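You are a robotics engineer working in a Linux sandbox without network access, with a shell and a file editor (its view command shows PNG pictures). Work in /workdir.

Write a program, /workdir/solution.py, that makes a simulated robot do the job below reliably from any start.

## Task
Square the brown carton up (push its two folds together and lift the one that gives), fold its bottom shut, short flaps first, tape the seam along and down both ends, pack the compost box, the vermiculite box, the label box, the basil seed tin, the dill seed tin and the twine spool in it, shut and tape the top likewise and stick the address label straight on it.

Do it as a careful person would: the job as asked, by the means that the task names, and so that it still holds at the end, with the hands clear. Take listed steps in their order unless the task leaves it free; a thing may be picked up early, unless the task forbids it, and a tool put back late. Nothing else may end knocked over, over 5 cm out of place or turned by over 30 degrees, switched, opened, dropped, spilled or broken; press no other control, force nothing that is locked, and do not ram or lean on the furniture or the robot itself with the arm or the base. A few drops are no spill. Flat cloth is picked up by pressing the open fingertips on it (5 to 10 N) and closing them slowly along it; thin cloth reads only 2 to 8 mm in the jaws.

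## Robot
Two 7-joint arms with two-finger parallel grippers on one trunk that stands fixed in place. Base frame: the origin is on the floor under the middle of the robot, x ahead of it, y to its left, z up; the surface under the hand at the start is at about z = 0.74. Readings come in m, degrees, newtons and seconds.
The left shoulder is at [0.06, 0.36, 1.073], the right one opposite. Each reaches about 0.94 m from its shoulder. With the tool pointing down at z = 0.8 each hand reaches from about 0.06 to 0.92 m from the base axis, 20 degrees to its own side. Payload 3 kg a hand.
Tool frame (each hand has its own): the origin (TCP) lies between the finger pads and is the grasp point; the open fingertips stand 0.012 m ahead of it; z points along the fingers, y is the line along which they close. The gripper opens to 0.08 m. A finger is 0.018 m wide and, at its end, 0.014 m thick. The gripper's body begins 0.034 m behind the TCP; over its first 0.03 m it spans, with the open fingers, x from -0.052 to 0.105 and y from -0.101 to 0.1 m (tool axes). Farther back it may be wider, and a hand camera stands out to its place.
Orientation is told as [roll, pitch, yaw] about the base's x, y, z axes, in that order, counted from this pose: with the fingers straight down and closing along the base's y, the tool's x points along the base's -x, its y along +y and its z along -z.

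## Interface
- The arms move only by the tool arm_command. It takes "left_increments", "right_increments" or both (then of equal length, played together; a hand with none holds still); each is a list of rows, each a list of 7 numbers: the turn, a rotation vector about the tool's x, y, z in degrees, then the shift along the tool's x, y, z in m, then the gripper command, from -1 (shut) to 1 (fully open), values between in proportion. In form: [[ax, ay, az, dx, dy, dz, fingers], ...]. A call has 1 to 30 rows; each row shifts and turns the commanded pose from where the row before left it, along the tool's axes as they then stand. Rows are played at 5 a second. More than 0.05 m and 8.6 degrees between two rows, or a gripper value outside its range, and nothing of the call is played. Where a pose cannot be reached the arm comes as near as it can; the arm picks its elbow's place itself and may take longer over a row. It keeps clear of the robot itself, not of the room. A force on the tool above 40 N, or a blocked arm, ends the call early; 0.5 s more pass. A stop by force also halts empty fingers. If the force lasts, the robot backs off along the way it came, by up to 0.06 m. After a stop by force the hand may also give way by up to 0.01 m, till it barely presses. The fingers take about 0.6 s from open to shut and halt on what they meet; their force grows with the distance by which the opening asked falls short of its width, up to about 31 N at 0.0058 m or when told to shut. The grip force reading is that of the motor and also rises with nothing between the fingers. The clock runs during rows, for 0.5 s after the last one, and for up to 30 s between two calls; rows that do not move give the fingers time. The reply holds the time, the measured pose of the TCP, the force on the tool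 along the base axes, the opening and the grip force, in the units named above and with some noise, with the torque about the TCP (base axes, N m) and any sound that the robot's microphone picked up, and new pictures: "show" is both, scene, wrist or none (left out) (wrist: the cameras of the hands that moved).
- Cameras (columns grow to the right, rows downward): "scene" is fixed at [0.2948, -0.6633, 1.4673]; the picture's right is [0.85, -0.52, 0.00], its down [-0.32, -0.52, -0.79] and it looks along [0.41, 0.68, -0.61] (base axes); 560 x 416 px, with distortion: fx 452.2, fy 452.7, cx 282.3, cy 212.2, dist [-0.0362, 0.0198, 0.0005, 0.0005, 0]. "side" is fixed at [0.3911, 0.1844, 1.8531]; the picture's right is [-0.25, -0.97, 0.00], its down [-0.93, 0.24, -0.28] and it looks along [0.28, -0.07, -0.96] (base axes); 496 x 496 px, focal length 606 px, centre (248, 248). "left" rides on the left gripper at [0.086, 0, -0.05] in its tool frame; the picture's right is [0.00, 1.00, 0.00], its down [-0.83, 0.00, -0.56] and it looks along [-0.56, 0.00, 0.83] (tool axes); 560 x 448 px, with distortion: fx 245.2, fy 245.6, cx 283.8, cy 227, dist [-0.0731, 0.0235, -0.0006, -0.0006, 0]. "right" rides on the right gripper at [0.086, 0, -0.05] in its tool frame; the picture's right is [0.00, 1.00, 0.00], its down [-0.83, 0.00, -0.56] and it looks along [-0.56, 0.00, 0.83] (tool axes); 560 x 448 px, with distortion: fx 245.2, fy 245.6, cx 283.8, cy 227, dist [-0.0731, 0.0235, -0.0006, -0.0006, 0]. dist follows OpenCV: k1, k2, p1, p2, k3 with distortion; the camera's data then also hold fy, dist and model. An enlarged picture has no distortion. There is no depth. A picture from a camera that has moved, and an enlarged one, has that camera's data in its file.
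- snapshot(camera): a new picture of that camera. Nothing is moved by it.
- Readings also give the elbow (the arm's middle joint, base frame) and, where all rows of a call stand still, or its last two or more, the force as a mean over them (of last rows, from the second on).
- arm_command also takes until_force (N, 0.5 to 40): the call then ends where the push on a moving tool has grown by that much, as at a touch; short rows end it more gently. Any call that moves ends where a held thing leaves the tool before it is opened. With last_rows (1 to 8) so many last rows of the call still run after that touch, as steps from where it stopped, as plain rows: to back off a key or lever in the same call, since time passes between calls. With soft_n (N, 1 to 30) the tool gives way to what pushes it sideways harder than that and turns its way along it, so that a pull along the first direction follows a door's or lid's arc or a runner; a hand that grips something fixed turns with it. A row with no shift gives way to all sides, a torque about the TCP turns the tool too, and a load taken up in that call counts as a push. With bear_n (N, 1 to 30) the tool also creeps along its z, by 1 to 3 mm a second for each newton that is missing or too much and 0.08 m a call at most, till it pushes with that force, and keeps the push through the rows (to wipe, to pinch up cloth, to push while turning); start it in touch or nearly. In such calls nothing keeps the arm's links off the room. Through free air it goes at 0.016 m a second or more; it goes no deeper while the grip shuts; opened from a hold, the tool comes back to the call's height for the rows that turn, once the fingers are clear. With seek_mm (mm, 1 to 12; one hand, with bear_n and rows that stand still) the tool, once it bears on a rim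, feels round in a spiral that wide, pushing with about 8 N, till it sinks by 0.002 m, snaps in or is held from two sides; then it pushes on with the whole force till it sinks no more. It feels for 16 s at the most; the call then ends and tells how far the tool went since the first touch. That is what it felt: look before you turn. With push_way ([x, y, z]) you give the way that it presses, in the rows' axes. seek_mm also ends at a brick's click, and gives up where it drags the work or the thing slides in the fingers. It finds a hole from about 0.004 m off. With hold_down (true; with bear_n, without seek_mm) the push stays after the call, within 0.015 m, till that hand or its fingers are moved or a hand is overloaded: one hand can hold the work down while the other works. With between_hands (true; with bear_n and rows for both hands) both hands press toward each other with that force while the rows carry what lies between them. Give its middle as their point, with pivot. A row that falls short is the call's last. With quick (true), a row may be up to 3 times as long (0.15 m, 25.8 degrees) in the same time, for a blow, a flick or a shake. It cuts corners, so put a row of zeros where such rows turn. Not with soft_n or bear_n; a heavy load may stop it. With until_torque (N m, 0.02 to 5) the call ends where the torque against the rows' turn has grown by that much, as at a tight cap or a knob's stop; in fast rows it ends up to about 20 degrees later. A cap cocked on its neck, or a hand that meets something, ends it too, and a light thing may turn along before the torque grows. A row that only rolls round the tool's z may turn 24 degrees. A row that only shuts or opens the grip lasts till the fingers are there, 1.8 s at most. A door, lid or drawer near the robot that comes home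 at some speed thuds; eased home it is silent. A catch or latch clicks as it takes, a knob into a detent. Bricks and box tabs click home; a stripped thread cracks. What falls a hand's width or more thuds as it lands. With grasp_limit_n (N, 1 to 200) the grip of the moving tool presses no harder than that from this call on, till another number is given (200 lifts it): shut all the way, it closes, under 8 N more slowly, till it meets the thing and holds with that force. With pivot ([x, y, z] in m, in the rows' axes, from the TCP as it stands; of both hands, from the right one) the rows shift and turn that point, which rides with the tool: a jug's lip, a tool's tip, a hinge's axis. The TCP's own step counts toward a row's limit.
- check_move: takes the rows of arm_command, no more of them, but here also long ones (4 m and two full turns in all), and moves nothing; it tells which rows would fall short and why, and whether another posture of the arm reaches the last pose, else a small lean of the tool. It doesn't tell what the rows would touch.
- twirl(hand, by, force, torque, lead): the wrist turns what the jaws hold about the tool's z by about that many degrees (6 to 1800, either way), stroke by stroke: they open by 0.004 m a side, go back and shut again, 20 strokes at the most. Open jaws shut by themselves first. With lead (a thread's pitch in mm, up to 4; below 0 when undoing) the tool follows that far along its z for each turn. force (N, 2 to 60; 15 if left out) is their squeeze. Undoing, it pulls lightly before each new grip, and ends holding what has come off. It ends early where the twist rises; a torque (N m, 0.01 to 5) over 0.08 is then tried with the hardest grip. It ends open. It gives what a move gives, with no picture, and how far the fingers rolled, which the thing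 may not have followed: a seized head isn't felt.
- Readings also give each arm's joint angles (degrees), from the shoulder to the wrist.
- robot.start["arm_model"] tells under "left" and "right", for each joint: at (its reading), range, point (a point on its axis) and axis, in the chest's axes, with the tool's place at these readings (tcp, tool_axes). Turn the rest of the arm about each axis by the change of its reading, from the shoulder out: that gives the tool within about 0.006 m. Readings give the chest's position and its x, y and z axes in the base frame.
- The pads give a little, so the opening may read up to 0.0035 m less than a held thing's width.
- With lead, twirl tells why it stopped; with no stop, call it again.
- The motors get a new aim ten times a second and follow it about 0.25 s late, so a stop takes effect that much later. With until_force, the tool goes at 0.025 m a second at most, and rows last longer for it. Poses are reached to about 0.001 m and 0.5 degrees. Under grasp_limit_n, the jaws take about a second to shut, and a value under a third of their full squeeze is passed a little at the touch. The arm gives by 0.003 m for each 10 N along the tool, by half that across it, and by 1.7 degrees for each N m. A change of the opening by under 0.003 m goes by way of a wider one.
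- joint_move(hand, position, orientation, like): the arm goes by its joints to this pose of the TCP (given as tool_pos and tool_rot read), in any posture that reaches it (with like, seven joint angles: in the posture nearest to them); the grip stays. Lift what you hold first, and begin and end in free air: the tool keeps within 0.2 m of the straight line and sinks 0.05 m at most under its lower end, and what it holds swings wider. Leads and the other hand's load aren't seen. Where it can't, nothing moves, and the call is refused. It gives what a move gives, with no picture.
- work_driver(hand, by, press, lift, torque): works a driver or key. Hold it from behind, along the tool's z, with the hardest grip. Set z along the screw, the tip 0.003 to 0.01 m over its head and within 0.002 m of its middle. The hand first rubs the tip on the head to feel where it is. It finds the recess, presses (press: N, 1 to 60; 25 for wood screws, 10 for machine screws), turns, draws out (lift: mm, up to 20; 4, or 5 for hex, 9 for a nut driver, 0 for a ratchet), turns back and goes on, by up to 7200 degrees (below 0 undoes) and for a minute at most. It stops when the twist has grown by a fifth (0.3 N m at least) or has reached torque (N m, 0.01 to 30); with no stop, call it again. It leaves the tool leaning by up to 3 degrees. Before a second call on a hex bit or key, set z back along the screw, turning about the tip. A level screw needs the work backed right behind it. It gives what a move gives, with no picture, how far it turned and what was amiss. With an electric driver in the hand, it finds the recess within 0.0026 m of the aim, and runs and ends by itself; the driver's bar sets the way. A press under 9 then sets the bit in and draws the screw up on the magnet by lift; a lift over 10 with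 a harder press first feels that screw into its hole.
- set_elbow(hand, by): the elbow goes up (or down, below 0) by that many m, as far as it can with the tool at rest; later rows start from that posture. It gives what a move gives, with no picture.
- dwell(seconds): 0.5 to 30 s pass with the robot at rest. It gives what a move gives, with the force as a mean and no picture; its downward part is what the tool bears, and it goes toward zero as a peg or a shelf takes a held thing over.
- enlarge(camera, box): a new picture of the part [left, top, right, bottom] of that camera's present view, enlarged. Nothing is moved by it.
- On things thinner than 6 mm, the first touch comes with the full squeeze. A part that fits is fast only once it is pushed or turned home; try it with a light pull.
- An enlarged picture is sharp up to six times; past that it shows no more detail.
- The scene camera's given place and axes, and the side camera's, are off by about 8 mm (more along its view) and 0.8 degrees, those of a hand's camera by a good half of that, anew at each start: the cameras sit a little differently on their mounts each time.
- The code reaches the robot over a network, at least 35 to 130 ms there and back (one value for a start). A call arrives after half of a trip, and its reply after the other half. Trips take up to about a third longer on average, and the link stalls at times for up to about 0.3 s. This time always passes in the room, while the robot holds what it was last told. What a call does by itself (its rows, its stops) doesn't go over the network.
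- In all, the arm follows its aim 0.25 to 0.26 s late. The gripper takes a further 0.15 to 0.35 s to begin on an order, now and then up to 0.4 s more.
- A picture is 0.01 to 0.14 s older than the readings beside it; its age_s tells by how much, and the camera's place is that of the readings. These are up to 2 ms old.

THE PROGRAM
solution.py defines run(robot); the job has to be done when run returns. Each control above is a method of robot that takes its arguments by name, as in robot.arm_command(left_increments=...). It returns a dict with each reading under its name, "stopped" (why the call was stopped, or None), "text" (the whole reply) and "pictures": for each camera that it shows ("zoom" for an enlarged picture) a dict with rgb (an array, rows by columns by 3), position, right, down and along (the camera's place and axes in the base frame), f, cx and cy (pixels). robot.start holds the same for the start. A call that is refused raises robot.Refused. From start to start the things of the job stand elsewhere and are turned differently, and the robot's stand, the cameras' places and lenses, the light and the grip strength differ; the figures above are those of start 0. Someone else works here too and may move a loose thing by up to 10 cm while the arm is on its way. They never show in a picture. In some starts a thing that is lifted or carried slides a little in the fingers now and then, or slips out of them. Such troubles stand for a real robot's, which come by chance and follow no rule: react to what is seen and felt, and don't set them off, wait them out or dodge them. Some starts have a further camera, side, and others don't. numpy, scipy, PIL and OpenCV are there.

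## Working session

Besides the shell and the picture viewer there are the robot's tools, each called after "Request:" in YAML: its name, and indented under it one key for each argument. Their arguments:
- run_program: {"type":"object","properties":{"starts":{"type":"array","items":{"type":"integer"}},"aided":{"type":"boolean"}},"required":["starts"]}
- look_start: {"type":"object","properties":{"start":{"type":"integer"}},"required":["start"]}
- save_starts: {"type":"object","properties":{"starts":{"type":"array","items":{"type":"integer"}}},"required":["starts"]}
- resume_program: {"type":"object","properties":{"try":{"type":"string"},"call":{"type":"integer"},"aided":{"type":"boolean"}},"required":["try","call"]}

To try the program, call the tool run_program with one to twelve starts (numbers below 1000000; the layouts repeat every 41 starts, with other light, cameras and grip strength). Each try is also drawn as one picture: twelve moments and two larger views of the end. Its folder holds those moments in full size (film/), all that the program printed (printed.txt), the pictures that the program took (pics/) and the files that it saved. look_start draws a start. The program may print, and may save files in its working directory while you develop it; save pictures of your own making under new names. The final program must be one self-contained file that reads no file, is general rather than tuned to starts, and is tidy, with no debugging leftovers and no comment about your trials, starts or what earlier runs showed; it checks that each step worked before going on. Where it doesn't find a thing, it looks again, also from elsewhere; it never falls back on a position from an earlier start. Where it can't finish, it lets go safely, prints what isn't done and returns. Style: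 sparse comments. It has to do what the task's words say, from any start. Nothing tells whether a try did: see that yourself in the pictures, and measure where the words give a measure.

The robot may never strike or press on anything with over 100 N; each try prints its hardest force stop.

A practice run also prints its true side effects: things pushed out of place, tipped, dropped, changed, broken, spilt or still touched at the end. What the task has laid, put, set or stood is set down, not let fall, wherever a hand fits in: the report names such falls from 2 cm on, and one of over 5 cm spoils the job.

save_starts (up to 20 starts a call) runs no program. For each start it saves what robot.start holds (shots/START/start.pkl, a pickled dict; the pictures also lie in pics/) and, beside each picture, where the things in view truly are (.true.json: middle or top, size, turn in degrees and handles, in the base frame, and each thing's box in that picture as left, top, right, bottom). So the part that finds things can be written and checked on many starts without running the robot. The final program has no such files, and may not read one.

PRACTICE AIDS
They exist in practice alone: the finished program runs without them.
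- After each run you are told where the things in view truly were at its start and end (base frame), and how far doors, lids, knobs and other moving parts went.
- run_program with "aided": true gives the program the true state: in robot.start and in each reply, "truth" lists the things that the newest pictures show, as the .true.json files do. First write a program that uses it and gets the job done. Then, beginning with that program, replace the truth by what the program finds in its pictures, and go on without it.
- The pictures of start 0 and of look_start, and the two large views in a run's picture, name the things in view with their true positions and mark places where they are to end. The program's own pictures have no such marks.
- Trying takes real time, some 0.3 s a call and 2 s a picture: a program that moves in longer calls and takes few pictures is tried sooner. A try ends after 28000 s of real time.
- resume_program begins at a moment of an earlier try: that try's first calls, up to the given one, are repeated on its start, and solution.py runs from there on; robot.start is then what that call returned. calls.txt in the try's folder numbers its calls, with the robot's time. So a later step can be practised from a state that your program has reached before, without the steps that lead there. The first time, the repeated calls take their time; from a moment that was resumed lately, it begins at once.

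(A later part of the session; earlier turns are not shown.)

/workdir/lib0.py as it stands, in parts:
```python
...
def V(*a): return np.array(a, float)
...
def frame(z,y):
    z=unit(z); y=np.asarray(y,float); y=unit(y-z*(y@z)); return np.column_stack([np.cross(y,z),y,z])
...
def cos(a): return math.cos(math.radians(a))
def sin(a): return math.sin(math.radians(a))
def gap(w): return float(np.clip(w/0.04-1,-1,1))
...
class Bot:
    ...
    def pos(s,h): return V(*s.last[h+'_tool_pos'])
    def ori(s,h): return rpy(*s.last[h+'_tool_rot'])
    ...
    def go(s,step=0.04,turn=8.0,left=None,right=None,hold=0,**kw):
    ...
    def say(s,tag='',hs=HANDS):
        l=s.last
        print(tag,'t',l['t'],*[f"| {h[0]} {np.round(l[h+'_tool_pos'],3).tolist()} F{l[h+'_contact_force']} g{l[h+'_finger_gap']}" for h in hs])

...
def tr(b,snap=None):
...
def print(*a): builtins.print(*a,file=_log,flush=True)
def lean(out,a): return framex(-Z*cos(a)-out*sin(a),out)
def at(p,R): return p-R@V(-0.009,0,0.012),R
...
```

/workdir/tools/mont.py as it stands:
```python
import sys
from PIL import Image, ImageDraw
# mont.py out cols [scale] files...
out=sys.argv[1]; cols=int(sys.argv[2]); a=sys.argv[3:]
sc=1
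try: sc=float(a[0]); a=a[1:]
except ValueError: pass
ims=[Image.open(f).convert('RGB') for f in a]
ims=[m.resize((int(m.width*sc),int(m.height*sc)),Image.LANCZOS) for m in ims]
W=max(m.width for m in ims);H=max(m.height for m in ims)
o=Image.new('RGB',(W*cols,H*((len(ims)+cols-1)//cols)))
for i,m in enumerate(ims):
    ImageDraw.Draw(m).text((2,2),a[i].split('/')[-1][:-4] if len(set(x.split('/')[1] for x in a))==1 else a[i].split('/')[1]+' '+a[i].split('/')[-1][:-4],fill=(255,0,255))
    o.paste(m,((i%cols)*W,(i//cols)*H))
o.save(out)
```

```bash
cd /workdir; d=$(ls -d runs/* | tail -1); cat $d/log.txt; python3 tools/mont.py tmp/a.png 2 $(ls $d/pics/*zoom.png | tail -4)
```

```text
 t 21.8 | l [0.425, 0.1, 0.8] F[-1.2, -0.5, -0.4] g0.06 | r [0.57, -0.385, 0.92] F[-0.6, 0.6, 0.8] g0.06
touch t 38.1 [0.592, -0.142, 0.937] F [-0.1, -0.6, -3.6] T [-0.04, 0.15, 0.0] gap 0.022 30.9 q [-37, 34, 42, 127, 89, 66, -145]
press t 39.8 [0.593, -0.142, 0.935] F [0.8, -0.4, 3.2] T [0.06, 0.42, 0.01] gap 0.022 30.8 q [-37, 34, 42, 127, 89, 66, -145]
roll t 41.7 [0.574, -0.138, 0.936] F [0.5, 0.5, 3.1] T [0.11, 0.41, -0.02] gap 0.022 30.6 q [-38, 32, 43, 130, 90, 67, -147]
roll t 43.3 [0.554, -0.135, 0.936] F [1.0, -0.4, 5.0] T [0.11, 0.46, 0.0] gap 0.022 30.5 q [-39, 30, 44, 134, 92, 67, -148]
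roll t 45.0 [0.535, -0.132, 0.936] F [1.0, -1.0, 5.1] T [0.2, 0.51, 0.01] gap 0.022 31.2 q [-40, 28, 45, 137, 94, 68, -150]
roll t 46.6 [0.515, -0.128, 0.936] F [0.7, 0.2, 5.8] T [0.16, 0.48, -0.03] gap 0.022 31.0 q [-41, 26, 46, 140, 95, 69, -152]
roll t 48.2 [0.496, -0.124, 0.935] F [0.6, 0.3, 7.0] T [0.2, 0.58, 0.01] gap 0.022 31.1 q [-41, 24, 47, 144, 97, 70, -153]
roll t 49.9 [0.476, -0.121, 0.935] F [0.2, -0.3, 8.4] T [0.24, 0.65, -0.01] gap 0.0218 31.2 q [-42, 22, 48, 147, 99, 71, -154]
[{'name': 'red tape gun', 'centre': [0.485, -0.122, 0.892], 'size': [0.307, 0.125, 0.058], 'yaw': 167.0, 'tilt': 91, 'foot_top_z': [0.729, 1.055], 'handles': [[0.487, -0.123, 0.987]]}]
lift t 52.6 [0.446, -0.116, 0.972] F [-0.3, -0.5, -4.0] T [-0.04, 0.02, 0.0] gap 0.022 30.8 q [-45, 7, 52, 154, 104, 79, -151]
[{'name': 'red tape gun', 'centre': [0.456, -0.117, 0.93], 'size': [0.307, 0.125, 0.058], 'yaw': 169.0, 'tilt': 90, 'foot_top_z': [0.767, 1.092], 'handles': [[0.455, -0.117, 1.025]]}]
```

View /workdir/tmp/a.png

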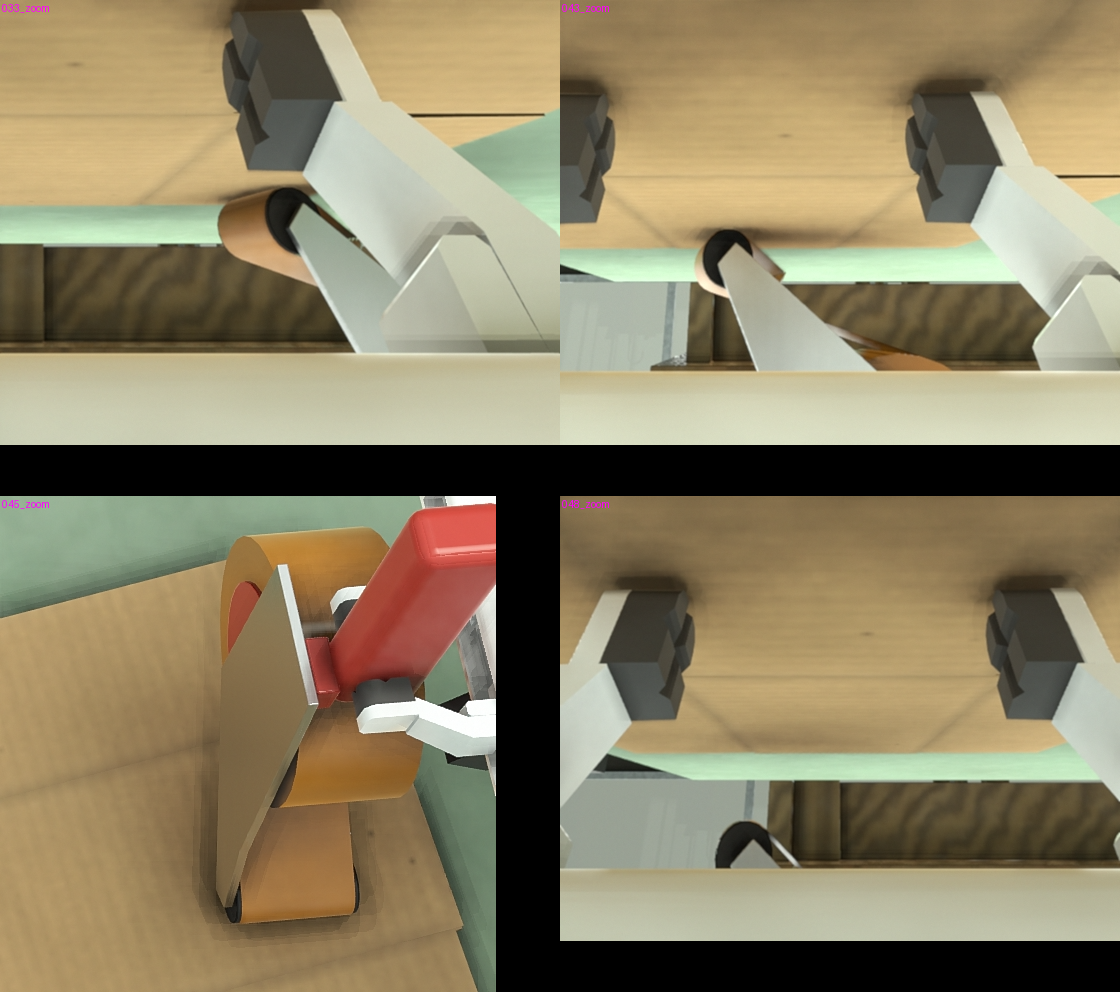

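```bash
cd /workdir
cat >> lib0.py <<'E'
T=0.0035
def square(b,c,u,top=150,ha='left',hb='right',dbg=False):
    v=np.cross(Z,u); g=0.04
    A=c-0.18*u; B=c+0.18*u
    def RB(al): return frame(-Z*cos(al)-u*sin(al),-u)
    def f1(p,al,e=0.0): R=RB(al); return p-R@V(0,-g/2,0.012-e),R,gap(g)
    RA=lean(-u,8)
    b.go(**{ha:[(*at(A-0.012*u+0.03*Z,RA),gap(.06))],hb:[f1(B+0.012*u+0.035*Z,20)]})
    b.go(**{ha:[at(A-0.012*u+0.0035*Z,RA)],hb:[f1(B+0.012*u+0.009*Z,20)]},step=0.01); b.say('down')
    b.go(**{ha:[at(A-0.002*u+0.0035*Z,RA)]})
    b.go(**{hb:[f1(B-0.012*u+0.009*Z,20)]},until_force=4); b.say('pushed')
    pa=b.pos(ha)+b.ori(ha)@V(-0.009,0,0.012); pb=b.pos(hb)+b.ori(hb)@V(0,-g/2,0.012)
    print('len',(pb-pa)@u,pa,pb)
    C=pa+0.2095*u; C[2]=0.7435
    def H(th): return C+0.1495*(cos(th)*u+sin(th)*Z)
    def pB(th):
        sq=np.interp(th,[2.3,3,5,10,20,40,75],[.004,.008,.011,.011,.008,.003,0])
        dz=np.interp(th,[0,60,72,100,120],[0,0,.003,.003,.0005])
        al=np.interp(th,[10,55,68,95,110],[20,20,7,7,0])
        if th<=60:
            e=np.interp(th,[10,30],[0,0.003])
            return f1(H(th)+(T*sin(th)-sq)*u,al,e)
        R=RB(al)
        if th<68: return f1(H(th)+(T*sin(th)-sq)*u,al,0.003)
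        return H(th)+(T-sq-g*cos(al))*u+(T-dz)*Z-R@V(0,g/2,0.012),R,gap(g)
    def pA(th):
        a=np.interp(th,[30,60],[8,28]); h=max(0.0035,0.018*sin(a)+0.0012)
        p=pa*V(1,1,0)+Z*(0.74+h)+u*np.interp(th,[0,30,60,75],[0,-0.001,0,-0.0015])
        return at(p,lean(-u,a))
    def move(seq,both=True):
        w={hb:[pB(t) for t in seq]}
        if both: w[ha]=[pA(t) for t in seq]
        b.go(**w,step=0.05,turn=8.5,hold=2); b.say(f'th{seq[-1]}')
        if dbg: tr(b,'side')
    move([2.3,3,5,7,10]); move(range(13,41,3)); move(range(43,65,3)); move([66,68,70,72,74,76])
    b.go(**{ha:[(b.cmd[ha][0]-0.02*u+0.003*Z,None),(b.cmd[ha][0]-0.2*u+0.15*Z,None)]}); b.say('A away')
    move(range(79,101,3),False); move(range(103,125,3),False); move(list(range(127,top,3))+[top],False)
    move(range(top-3,110,-3),False); move(range(108,88,-3),False)
    b.go(**{hb:[(b.cmd[hb][0]+0.01*Z+0.003*u,None),(b.cmd[hb][0]+0.06*Z+0.04*u,None)]},step=0.005)
E
cat > exp.py <<'E'
def run(robot):
    b=Bot(robot)
    b.go(left=[(b.pos('left')+0.01*Y+0.02*Z,None)],right=[(b.pos('right')-0.02*Y+0.04*Z,None)])
    square(b,V(0.426,0.003,0.74),-Y,dbg=True)
    robot.dwell(seconds=2); tr(b,'side')
    robot.dwell(seconds=20); tr(b,'side')
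E
cat lib0.py exp.py > solution.py
```

```text
(no output)
```

Request:
resume_program:
  try: "runs/008_start0"
  call: 12
  aided: true

```text
start 0: the program ran to its end; ended at 81 s after 29 calls; force stops 0; side effects: none; picture: runs/015_start0/film.png
truly, at the start (base frame, m): brown carton middle [0.634, 0.004, 0.742], turned -86.0 degrees; compost box middle [0.635, 0.193, 0.76], turned 109.0 degrees; brown carton inside top [0.589, 0.001, 0.818], turned -86.0 degrees; vermiculite box middle [0.852, 0.389, 0.758], turned -154.0 degrees; label box middle [0.634, 0.453, 0.75], turned -50.0 degrees; basil seed tin middle [0.6, 0.285, 0.752], turned -125.0 degrees; dill seed tin middle [0.766, 0.424, 0.752], turned 13.0 degrees; twine spool middle [0.725, 0.318, 0.76], turned -132.0 degrees; address label middle [0.89, -0.315, 0.815], turned -108.0 degrees; brown carton back wall middle [0.644, -0.146, 0.751], turned to 178.0 degrees (shut 90.0, open 0.0); brown carton back bottom flap middle [0.555, -0.151, 0.751], turned to 0.0 degrees (shut 90.0, open 0.0); brown carton right wall middle [0.646, -0.176, 0.744], turned to 2.0 degrees (shut 90.0, open 0.0); brown carton right bottom flap middle [0.561, -0.181, 0.744], turned to -0.0 degrees (shut 90.0, open 0.0); brown carton back top flap middle [0.732, -0.14, 0.751], turned to 0.0 degrees (shut 90.0, open 0.0); brown carton right top flap middle [0.73, -0.17, 0.744], turned to -0.0 degrees (shut 90.0, open 0.0); brown carton front bottom flap middle [0.545, -0.002, 0.742], turned to 0.0 degrees (shut 90.0, open 0.0)
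truly, at the end (base frame, m): brown carton middle [0.426, 0.141, 0.742], turned -90.0 degrees; compost box middle [0.632, 0.201, 0.76], turned 101.0 degrees; brown carton inside top [0.382, 0.141, 0.818], turned -90.0 degrees; vermiculite box middle [0.852, 0.389, 0.758], turned -154.0 degrees; label box middle [0.634, 0.453, 0.75], turned -50.0 degrees; basil seed tin middle [0.6, 0.285, 0.752], turned -125.0 degrees; dill seed tin middle [0.766, 0.424, 0.752], turned 13.0 degrees; twine spool middle [0.725, 0.318, 0.76], turned -132.0 degrees; address label middle [0.89, -0.315, 0.815], turned -108.0 degrees; brown carton back wall middle [0.426, 0.005, 0.808], turned to 155.3 degrees (shut 90.0, open 0.0); brown carton back bottom flap middle [0.337, 0.005, 0.808], turned to 0.0 degrees (shut 90.0, open 0.0); brown carton back top flap middle [0.515, 0.005, 0.808], turned to 0.0 degrees (shut 90.0, open 0.0); brown carton right wall middle [0.426, -0.033, 0.773], turned to 24.7 degrees (shut 90.0, open 0.0); brown carton right bottom flap middle [0.341, -0.033, 0.773], turned to 0.0 degrees (shut 90.0, open 0.0); brown carton right top flap middle [0.511, -0.033, 0.773], turned to 0.0 degrees (shut 90.0, open 0.0); brown carton left wall middle [0.426, 0.179, 0.777], turned to 24.7 degrees (shut 90.0, open 0.0)
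truly, parts that move: brown carton back wall turns from 90 (shut) to 0 (open) degrees: 178 at the start, 104.2 to 178 on the way, 155.3 at the end; brown carton back bottom flap turns from 90 (shut) to 0 (open) degrees: 0 at the start, 0 to 0 on the way, 0 at the end; brown carton right wall turns from 90 (shut) to 0 (open) degrees: 2 at the start, 2 to 75.8 on the way, 24.7 at the end; brown carton right bottom flap turns from 90 (shut) to 0 (open) degrees: -0 at the start, -0 to -0 on the way, 0 at the end; brown carton back top flap turns from 90 (shut) to 0 (open) degrees: 0 at the start, 0 to 0 on the way, 0 at the end; brown carton right top flap turns from 90 (shut) to 0 (open) degrees: -0 at the start, -0 to -0 on the way, 0 at the end; brown carton front bottom flap turns from 90 (shut) to 0 (open) degrees: 0 at the start, 0 to 0.1 on the way, 0.1 at the end; brown carton left wall turns from 90 (shut) to 0 (open) degrees: 2 at the start, 2 to 75.9 on the way, 24.7 at the end
```

```bash
cd /workdir; d=$(ls -d runs/* | tail -1); cat $d/log.txt | sed 's/lbf.*lw/lw/; s/rbf.*//'
```

```text
down t 23.6 | l [0.426, 0.206, 0.755] F[1.1, -0.2, 0.6] g0.06 | r [0.426, -0.175, 0.768] F[-0.2, 0.2, -0.2] g0.0398
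pushed t 26.1 | l [0.426, 0.196, 0.755] F[0.8, 0.2, -0.2] g0.06 | r [0.427, -0.159, 0.767] F[-0.8, -1.3, -0.8] g0.0398
len 0.3593754609843368 [0.42579753 0.18561749 0.74416936] [ 0.4266     -0.17375797  0.74925768]
th10 t 28.2 | l [0.425, 0.201, 0.754] F[-0.9, 12.9, 0.8] g0.06 | r [0.426, -0.15, 0.788] F[0.5, -12.8, 0.6] g0.0419
   truth C[0.426, 0.086, 0.742] yaw-90.0 tilt0 bw=170.1 lw=9.9 
th40 t 31.3 | l [0.426, 0.2, 0.755] F[-0.5, 5.2, -2.0] g0.06 | r [0.425, -0.123, 0.856] F[0.4, -4.9, 2.0] g0.0407
   truth C[0.426, 0.083, 0.743] yaw-90.0 tilt1 bw=140.7 lw=39.3 
th64 t 34.1 | l [0.426, 0.201, 0.757] F[-0.8, 2.5, -1.3] g0.06 | r [0.426, -0.075, 0.892] F[0.2, -3.7, 3.4] g0.0405
   truth C[0.426, 0.082, 0.745] yaw-90.0 tilt2 bbf=0.0 bw=115.6 lw=64.4 
th76 t 36.5 | l [0.425, 0.202, 0.756] F[0.1, 3.6, -3.2] g0.06 | r [0.426, -0.045, 0.902] F[-0.1, -4.9, 9.7] g0.0405
   truth C[0.426, 0.082, 0.745] yaw-90.0 tilt2 bbf=0.0 bw=104.2 lw=75.9 
A away t 38.7 | l [0.424, 0.402, 0.906] F[-0.5, -0.5, -0.5] g0.06 | r [0.425, -0.045, 0.899] F[-0.6, 0.4, 0.1] g0.0398
th100 t 41.3 | l [0.424, 0.401, 0.906] F[-0.1, 0.0, 0.0] g0.06 | r [0.425, 0.018, 0.901] F[0.4, -0.6, 0.4] g0.0398
   truth C[0.426, 0.141, 0.742] yaw-90.0 tilt0 bbf=0.0 btf=0.0 bw=155.3 lw=24.7 
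th124 t 44.1 | l [0.424, 0.401, 0.906] F[-1.1, 0.9, -0.6] g0.06 | r [0.426, 0.076, 0.883] F[0.5, 0.3, -0.5] g0.0398
   truth C[0.426, 0.141, 0.742] yaw-90.0 tilt0 bbf=0.0 btf=0.0 bw=155.3 lw=24.7 rw=24.7
th150 t 47.1 | l [0.424, 0.401, 0.906] F[-0.4, -0.1, 0.4] g0.06 | r [0.425, 0.123, 0.833] F[0.1, 0.3, 0.0] g0.0398
   truth C[0.426, 0.141, 0.742] yaw-90.0 tilt0 bbf=0.0 bw=155.3 fbf=0.1 ftf=0.1 lw=24.7
th111 t 50.9 | l [0.424, 0.401, 0.906] F[0.7, 0.0, 0.0] g0.06 | r [0.425, 0.046, 0.897] F[0.3, 0.3, 0.2] g0.0398
   truth C[0.426, 0.141, 0.742] yaw-90.0 tilt0 bbf=0.0 btf=0.0 bw=155.3 lw=24.7 
th90 t 53.4 | l [0.424, 0.401, 0.906] F[1.2, -0.5, 0.8] g0.06 | r [0.425, -0.009, 0.903] F[-0.1, 0.0, 0.2] g0.0398
   truth C[0.426, 0.141, 0.742] yaw-90.0 tilt0 bbf=0.0 btf=0.0 bw=155.3 lw=24.7 
   truth C[0.426, 0.141, 0.742] yaw-90.0 tilt0 bbf=0.0 btf=0.0 bw=155.3 lw=24.7 
   truth C[0.426, 0.141, 0.742] yaw-90.0 tilt0 bbf=0.0 btf=0.0 bw=155.3 lw=24.7 
```

```bash
cd /workdir; python3 - <<'E'
s=open('lib0.py').read()
s=s.replace("""        p=pa*V(1,1,0)+Z*(0.74+h)+u*np.interp(th,[0,30,60,75],[0,-0.001,0,-0.0015])
""","""        du=np.interp(th,[0,30,60,75],[0,-0.001,0,-0.0015])
        if th>70: du=min(du,((h+0.0644)*cos(th)-T)/sin(th)-0.0126)
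        p=pa*V(1,1,0)+Z*(0.74+h)+u*du
""")
s=s.replace("move([66,68,70,72,74,76])","move(range(66,93,2))")
s=s.replace("move(range(79,101,3),False); move(range(103,125,3),False)","move(range(94,125,3),False)")
s=s.replace("dz=np.interp(th,[0,60,72,100,120],[0,0,.003,.003,.0005])","dz=np.interp(th,[0,70,85,100,120],[0,0,.003,.003,.0005])")
open('lib0.py','w').write(s)
E
cat lib0.py exp.py > solution.py
```

```text
(no output)
```

Request:
resume_program:
  try: "runs/008_start0"
  call: 12
  aided: true

```text
start 0: the program ran to its end; ended at 78 s after 27 calls; force stops 2, the hardest at 53 N; side effects: none; picture: runs/016_start0/film.png
truly, at the start (base frame, m): brown carton middle [0.634, 0.004, 0.742], turned -86.0 degrees; compost box middle [0.635, 0.193, 0.76], turned 109.0 degrees; brown carton inside top [0.589, 0.001, 0.818], turned -86.0 degrees; vermiculite box middle [0.852, 0.389, 0.758], turned -154.0 degrees; label box middle [0.634, 0.453, 0.75], turned -50.0 degrees; basil seed tin middle [0.6, 0.285, 0.752], turned -125.0 degrees; dill seed tin middle [0.766, 0.424, 0.752], turned 13.0 degrees; twine spool middle [0.725, 0.318, 0.76], turned -132.0 degrees; address label middle [0.89, -0.315, 0.815], turned -108.0 degrees; brown carton back wall middle [0.644, -0.146, 0.751], turned to 178.0 degrees (shut 90.0, open 0.0); brown carton back bottom flap middle [0.555, -0.151, 0.751], turned to 0.0 degrees (shut 90.0, open 0.0); brown carton right wall middle [0.646, -0.176, 0.744], turned to 2.0 degrees (shut 90.0, open 0.0); brown carton right bottom flap middle [0.561, -0.181, 0.744], turned to -0.0 degrees (shut 90.0, open 0.0); brown carton back top flap middle [0.732, -0.14, 0.751], turned to 0.0 degrees (shut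 90.0, open 0.0); brown carton right top flap middle [0.73, -0.17, 0.744], turned to -0.0 degrees (shut 90.0, open 0.0); brown carton front bottom flap middle [0.545, -0.002, 0.742], turned to 0.0 degrees (shut 90.0, open 0.0)
truly, at the end (base frame, m): brown carton middle [0.427, 0.074, 0.742], turned -89.0 degrees; compost box middle [0.632, 0.201, 0.76], turned 101.0 degrees; vermiculite box middle [0.852, 0.389, 0.758], turned -154.0 degrees; label box middle [0.634, 0.453, 0.75], turned -50.0 degrees; basil seed tin middle [0.6, 0.285, 0.752], turned -125.0 degrees; dill seed tin middle [0.766, 0.424, 0.752], turned 13.0 degrees; twine spool middle [0.725, 0.318, 0.76], turned -132.0 degrees; address label middle [0.89, -0.315, 0.815], turned -108.0 degrees; brown carton back wall middle [0.427, 0.058, 0.895], turned to 96.0 degrees (shut 90.0, open 0.0); brown carton right wall middle [0.43, -0.041, 0.818], turned to 84.0 degrees (shut 90.0, open 0.0); brown carton back bottom flap middle [0.338, 0.056, 0.895], turned to 0.0 degrees (shut 90.0, open 0.0); brown carton back top flap middle [0.516, 0.061, 0.895], turned to 0.0 degrees (shut 90.0, open 0.0); brown carton right bottom flap middle [0.345, -0.043, 0.818], turned to 0.0 degrees (shut 90.0, open 0.0); brown carton right top flap middle [0.515, -0.038, 0.818], turned to 0.0 degrees (shut 90.0, open 0.0); brown carton left wall middle [0.424, 0.173, 0.818], turned to 84.0 degrees (shut 90.0, open 0.0); brown carton front bottom flap middle [0.338, 0.072, 0.742], turned to 0.1 degrees (shut 90.0, open 0.0)
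truly, parts that move: brown carton back wall turns from 90 (shut) to 0 (open) degrees: 178 at the start, 45 to 178 on the way, 96 at the end; brown carton back bottom flap turns from 90 (shut) to 0 (open) degrees: 0 at the start, 0 to 0 on the way, 0 at the end; brown carton right wall turns from 90 (shut) to 0 (open) degrees: 2 at the start, 2 to 135 on the way, 84 at the end; brown carton right bottom flap turns from 90 (shut) to 0 (open) degrees: -0 at the start, -0 to -0 on the way, 0 at the end; brown carton back top flap turns from 90 (shut) to 0 (open) degrees: 0 at the start, 0 to 0 on the way, 0 at the end; brown carton right top flap turns from 90 (shut) to 0 (open) degrees: -0 at the start, -0 to -0 on the way, 0 at the end; brown carton front bottom flap turns from 90 (shut) to 0 (open) degrees: 0 at the start, 0 to 0.1 on the way, 0.1 at the end; brown carton left wall turns from 90 (shut) to 0 (open) degrees: 2 at the start, 2 to 89.7 on the way, 84 at the end
```

```bash
cd /workdir; d=$(ls -d runs/* | tail -1); cat $d/log.txt | sed 's/lbf.*lw/lw/; s/rbf.*//' | tail -n +8
```

```text
th64 t 34.3 | l [0.426, 0.201, 0.757] F[-0.6, 2.7, -1.5] g0.06 | r [0.426, -0.074, 0.892] F[-0.4, -3.6, 3.4] g0.0405
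   truth C[0.426, 0.082, 0.745] yaw-90.0 tilt2 bbf=0.0 bw=115.3 lw=64.7 
th92 t 38.3 | l [0.425, 0.219, 0.756] F[-0.4, 0.0, -0.5] g0.06 | r [0.426, -0.003, 0.908] F[-2.3, -2.0, 13.3] g0.04
   truth C[0.426, 0.084, 0.742] yaw-90.0 tilt0 bbf=0.0 btf=0.0 bw=90.3 lw=89.7 
A away t 40.6 | l [0.424, 0.418, 0.906] F[0.1, 0.7, -0.5] g0.06 | r [0.425, -0.002, 0.908] F[-0.5, -0.9, 13.0] g0.04
th124 t 43.9 | l [0.424, 0.419, 0.906] F[0.2, 0.3, -0.7] g0.06 | r [0.425, 0.078, 0.886] F[-0.2, 3.0, 6.3] g0.0405
   truth C[0.426, 0.083, 0.742] yaw-90.0 tilt0 bbf=0.0 btf=0.0 bw=57.5 fbf=0.1 ftf=0.1 
   ! ['stopped in row 8 (right hand): the force on the tool passed its limit at 48 N (the readings are from after the stop); the commanded pose is now the measured one']
th150 t 46.2 | l [0.424, 0.419, 0.906] F[0.1, -0.7, 0.1] g0.06 | r [0.428, 0.115, 0.865] F[0.9, 0.9, 1.7] g0.0399
   truth C[0.428, 0.094, 0.742] yaw-90.0 tilt0 bbf=0.0 btf=0.0 bw=45.0 fbf=0.1 ftf=0.2 
   ! ['stopped in row 2 (right hand): the force on the tool passed its limit at 53 N (the readings are from after the stop); the commanded pose is now the measured one']
th111 t 47.3 | l [0.424, 0.419, 0.906] F[0.0, 0.0, 0.1] g0.06 | r [0.429, 0.118, 0.865] F[-1.8, -3.0, 5.6] g0.0401
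   truth C[0.429, 0.097, 0.742] yaw-90.0 tilt0 bbf=0.0 btf=0.0 bw=45.0 fbf=0.1 ftf=0.2 
th90 t 50.1 | l [0.424, 0.418, 0.906] F[0.0, 0.4, 0.0] g0.06 | r [0.427, -0.009, 0.906] F[1.7, 0.3, 6.8] g0.04
   truth C[0.427, 0.074, 0.742] yaw-89.0 tilt0 bbf=0.0 btf=0.0 bw=86.5 fbf=0.1 ftf=0.2 
   truth C[0.427, 0.074, 0.742] yaw-89.0 tilt0 bbf=0.0 btf=0.0 bw=96.0 fbf=0.1 lw=84.0 
   truth C[0.427, 0.074, 0.742] yaw-89.0 tilt0 bbf=0.0 btf=0.0 bw=96.0 fbf=0.1 lw=84.0 
```

```bash
cd /workdir && ls && cat lib0.py && cat exp.py
```

```text
exp.py
lib0.py
log.txt
pics
runs
shots
solution.py
start0
tmp
tools
import math
import numpy as np
import cv2
from scipy.spatial.transform import Rotation as Rot

R0 = np.diag([-1.0, 1.0, -1.0])
X,Y,Z=np.eye(3)
def V(*a): return np.array(a, float)
def unit(v):
    v=np.asarray(v,float); return v/np.linalg.norm(v)
def rpy(r,p,y): return Rot.from_euler('xyz',[r,p,y],degrees=True).as_matrix()@R0
def rot(axis,deg): return Rot.from_rotvec(unit(axis)*math.radians(deg)).as_matrix()
def frame(z,y):
    z=unit(z); y=np.asarray(y,float); y=unit(y-z*(y@z)); return np.column_stack([np.cross(y,z),y,z])
def framex(z,x):
    z=unit(z); x=np.asarray(x,float); x=unit(x-z*(x@z)); return np.column_stack([x,np.cross(z,x),z])
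def cos(a): return math.cos(math.radians(a))
def sin(a): return math.sin(math.radians(a))
def gap(w): return float(np.clip(w/0.04-1,-1,1))
HANDS=('left','right')
class Bot:
    def __init__(s,robot):
        s.r=robot; s.last=robot.start
        s.grip={h:(gap(s.last[h+'_finger_gap']) if s.last[h+'_gripper_force']<3 else -1.0) for h in HANDS}
        s.cmd={}
        for h in HANDS: s.sync(h)
    def pos(s,h): return V(*s.last[h+'_tool_pos'])
    def ori(s,h): return rpy(*s.last[h+'_tool_rot'])
    def force(s,h): return V(*s.last[h+'_contact_force'])
    def sync(s,h):
        R=s.ori(h); f=R.T@s.force(h)
        give=R@(f*V(0.00015,0.00015,0.0003)) if np.linalg.norm(f)>2.5 else 0
        s.cmd[h]=(s.pos(h)-give,R)
    def rows(s,h,way,step=0.04,turn=8.0):
        p,R=s.cmd[h]; out=[]
        for w in way:
            q,Q=w[0],w[1]
            if len(w)>2 and w[2] is not None: s.grip[h]=w[2]
            q=p if q is None else np.asarray(q,float); Q=R if Q is None else Q
            rv=Rot.from_matrix(R.T@Q).as_rotvec()
            n=max(1,math.ceil(max(np.linalg.norm(q-p)/step,np.degrees(np.linalg.norm(rv))/turn)-1e-6))
            d=(q-p)/n
            for i in range(n):
                out.append([*np.degrees(rv/n),*(R.T@d),s.grip[h]])
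                R=R@Rot.from_rotvec(rv/n).as_matrix()
            p=q
        s.cmd[h]=(p,R)
        return [[float(x) for x in r] for r in out]
    def go(s,step=0.04,turn=8.0,left=None,right=None,hold=0,**kw):
        rr={h:s.rows(h,w,step,turn) for h,w in (('left',left),('right',right)) if w}
        n=max(len(x) for x in rr.values())+hold
        for h in rr: rr[h]+=[[0,0,0,0,0,0,s.grip[h]]]*(n-len(rr[h]))
        odd=False
        for i in range(0,n,30):
            k=dict(kw)
            if i+30<n: k.pop('show',None)
            s.last=s.r.arm_command(**{h+'_increments':x[i:i+30] for h,x in rr.items()},**k)
            t=short(s)
            if t and not (kw.get('until_force') and 'as was asked' in t[0]): print('   !',t)
            if s.last['stopped']: odd=True; break
        for h in rr:
            err=np.linalg.norm(s.pos(h)-s.cmd[h][0])
            if odd or 'bear_n' in kw or 'soft_n' in kw: s.sync(h)
            elif err>0.004+0.0004*np.linalg.norm(s.force(h)):
                print('   ! off',h,round(err,4)); s.sync(h)
        return s.last
    def say(s,tag='',hs=HANDS):
        l=s.last
        print(tag,'t',l['t'],*[f"| {h[0]} {np.round(l[h+'_tool_pos'],3).tolist()} F{l[h+'_contact_force']} g{l[h+'_finger_gap']}" for h in hs])

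CAM=V(0.086,0,-0.05); CAX=np.array([[0,-0.827,-0.5623],[1,0,0],[0,-0.5623,0.827]])
def campose(eye,target,right):
    a=unit(np.asarray(target)-eye); r=np.asarray(right,float); r=unit(r-a*(r@a)); d=np.cross(a,r)
    R=np.column_stack([r,d,a])@CAX.T
    U,_,W=np.linalg.svd(R); R=U@W
    return eye-R@CAM,R
def project(pic,P):
    P=np.atleast_2d(P)-pic['position']
    x=P@pic['right']/(P@pic['along']); y=P@pic['down']/(P@pic['along'])
    if 'dist' in pic:
        k1,k2,p1,p2,k3=pic['dist']; r2=x*x+y*y; g=1+k1*r2+k2*r2*r2+k3*r2**3
        x,y=x*g+2*p1*x*y+p2*(r2+2*x*x),y*g+p1*(r2+2*y*y)+2*p2*x*y
    return np.stack([pic['cx']+pic['f']*x,pic['cy']+pic.get('fy',pic['f'])*y],-1)
def zoom(b,cam,P,half):
    pic=b.last['pictures'].get(cam) or b.r.start['pictures'].get(cam) or b.r.snapshot(camera=cam)['pictures'][cam]
    u,v=project(pic,P)[0]; H,W=pic['rgb'].shape[:2]
    u=min(max(u,half),W-half); v=min(max(v,half),H-half)
    return b.r.enlarge(camera=cam,box=[int(u-half),int(v-half),int(u+half),int(v+half)])
def tr(b,snap=None):
    t=b.last.get('truth') if snap is None else (b.r.snapshot(camera=snap)['truth'] if isinstance(snap,str) else snap['truth'])
    out=[]
    for x in t or []:
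        n=x['name']
        if n=='brown carton': out.append(f"C{x['centre']} yaw{x['yaw']} tilt{x['tilt']}")
        elif 'now' in x: out.append(''.join(w[0] for w in n.split()[2:])+f"={x['now']:.1f}")
    print('   truth',' '.join(sorted(out)))
    return {x['name']:x for x in t or []}
def short(b):
    l=b.last
    return [x for x in l['text'].split('\n') if not any(x.startswith(k) for k in('t:','left_','right_','stops so far','chest','right joints','left joints'))]
def flat_truth(T):
    c=T['brown carton']; u=V(cos(c['yaw']),sin(c['yaw']),0)
    return V(*c['centre'][:2],0.74)+0.075*u,u
import builtins
_log=open('log.txt','w')
def print(*a): builtins.print(*a,file=_log,flush=True)
def lean(out,a): return framex(-Z*cos(a)-out*sin(a),out)
def at(p,R): return p-R@V(-0.009,0,0.012),R
def gunpose(roller,s,beta,sign=-1,gam=0,grip=0.18):
    g1=cos(beta)*s+sin(beta)*Z; g2=-sin(beta)*s+cos(beta)*Z; n=np.cross(g1,g2)
    return roller+grip*g1+0.034*g2, framex(n*cos(gam)-g1*sin(gam),sign*g1)
def ft(b,h,tag=''):
    l=b.last; print(tag,'t',l['t'],np.round(b.pos(h),3).tolist(),'F',l[h+'_contact_force'],'T',l[h+'_ft_torque'],'gap',l[h+'_finger_gap'],l[h+'_gripper_force'],'q',np.round(l[h+'_joint angles']).astype(int).tolist())
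def watch(b,cam,P,half):
    b.last2=b.r.snapshot(camera=cam); pic=b.last2['pictures'][cam]
    u,v=project(pic,P)[0]; H,W=pic['rgb'].shape[:2]
    u=min(max(u,half),W-half); v=min(max(v,half),H-half)
    return b.r.enlarge(camera=cam,box=[int(u-half),int(v-half),int(u+half),int(v+half)])
T=0.0035
def square(b,c,u,top=150,ha='left',hb='right',dbg=False):
    v=np.cross(Z,u); g=0.04
    A=c-0.18*u; B=c+0.18*u
    def RB(al): return frame(-Z*cos(al)-u*sin(al),-u)
    def f1(p,al,e=0.0): R=RB(al); return p-R@V(0,-g/2,0.012-e),R,gap(g)
    RA=lean(-u,8)
    b.go(**{ha:[(*at(A-0.012*u+0.03*Z,RA),gap(.06))],hb:[f1(B+0.012*u+0.035*Z,20)]})
    b.go(**{ha:[at(A-0.012*u+0.0035*Z,RA)],hb:[f1(B+0.012*u+0.009*Z,20)]},step=0.01); b.say('down')
    b.go(**{ha:[at(A-0.002*u+0.0035*Z,RA)]})
    b.go(**{hb:[f1(B-0.012*u+0.009*Z,20)]},until_force=4); b.say('pushed')
    pa=b.pos(ha)+b.ori(ha)@V(-0.009,0,0.012); pb=b.pos(hb)+b.ori(hb)@V(0,-g/2,0.012)
    print('len',(pb-pa)@u,pa,pb)
    C=pa+0.2095*u; C[2]=0.7435
    def H(th): return C+0.1495*(cos(th)*u+sin(th)*Z)
    def pB(th):
        sq=np.interp(th,[2.3,3,5,10,20,40,75],[.004,.008,.011,.011,.008,.003,0])
        dz=np.interp(th,[0,70,85,100,120],[0,0,.003,.003,.0005])
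        al=np.interp(th,[10,55,68,95,110],[20,20,7,7,0])
        if th<=60:
            e=np.interp(th,[10,30],[0,0.003])
            return f1(H(th)+(T*sin(th)-sq)*u,al,e)
        R=RB(al)
        if th<68: return f1(H(th)+(T*sin(th)-sq)*u,al,0.003)
        return H(th)+(T-sq-g*cos(al))*u+(T-dz)*Z-R@V(0,g/2,0.012),R,gap(g)
    def pA(th):
        a=np.interp(th,[30,60],[8,28]); h=max(0.0035,0.018*sin(a)+0.0012)
        du=np.interp(th,[0,30,60,75],[0,-0.001,0,-0.0015])
        if th>70: du=min(du,((h+0.0644)*cos(th)-T)/sin(th)-0.0126)
        p=pa*V(1,1,0)+Z*(0.74+h)+u*du
        return at(p,lean(-u,a))
    def move(seq,both=True):
        w={hb:[pB(t) for t in seq]}
        if both: w[ha]=[pA(t) for t in seq]
        b.go(**w,step=0.05,turn=8.5,hold=2); b.say(f'th{seq[-1]}')
        if dbg: tr(b,'side')
    move([2.3,3,5,7,10]); move(range(13,41,3)); move(range(43,65,3)); move(range(66,93,2))
    b.go(**{ha:[(b.cmd[ha][0]-0.02*u+0.003*Z,None),(b.cmd[ha][0]-0.2*u+0.15*Z,None)]}); b.say('A away')
    move(range(94,125,3),False); move(list(range(127,top,3))+[top],False)
    move(range(top-3,110,-3),False); move(range(108,88,-3),False)
    b.go(**{hb:[(b.cmd[hb][0]+0.01*Z+0.003*u,None),(b.cmd[hb][0]+0.06*Z+0.04*u,None)]},step=0.005)
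def run(robot):
    b=Bot(robot)
    b.go(left=[(b.pos('left')+0.01*Y+0.02*Z,None)],right=[(b.pos('right')-0.02*Y+0.04*Z,None)])
    square(b,V(0.426,0.003,0.74),-Y,dbg=True)
    robot.dwell(seconds=2); tr(b,'side')
    robot.dwell(seconds=20); tr(b,'side')
```

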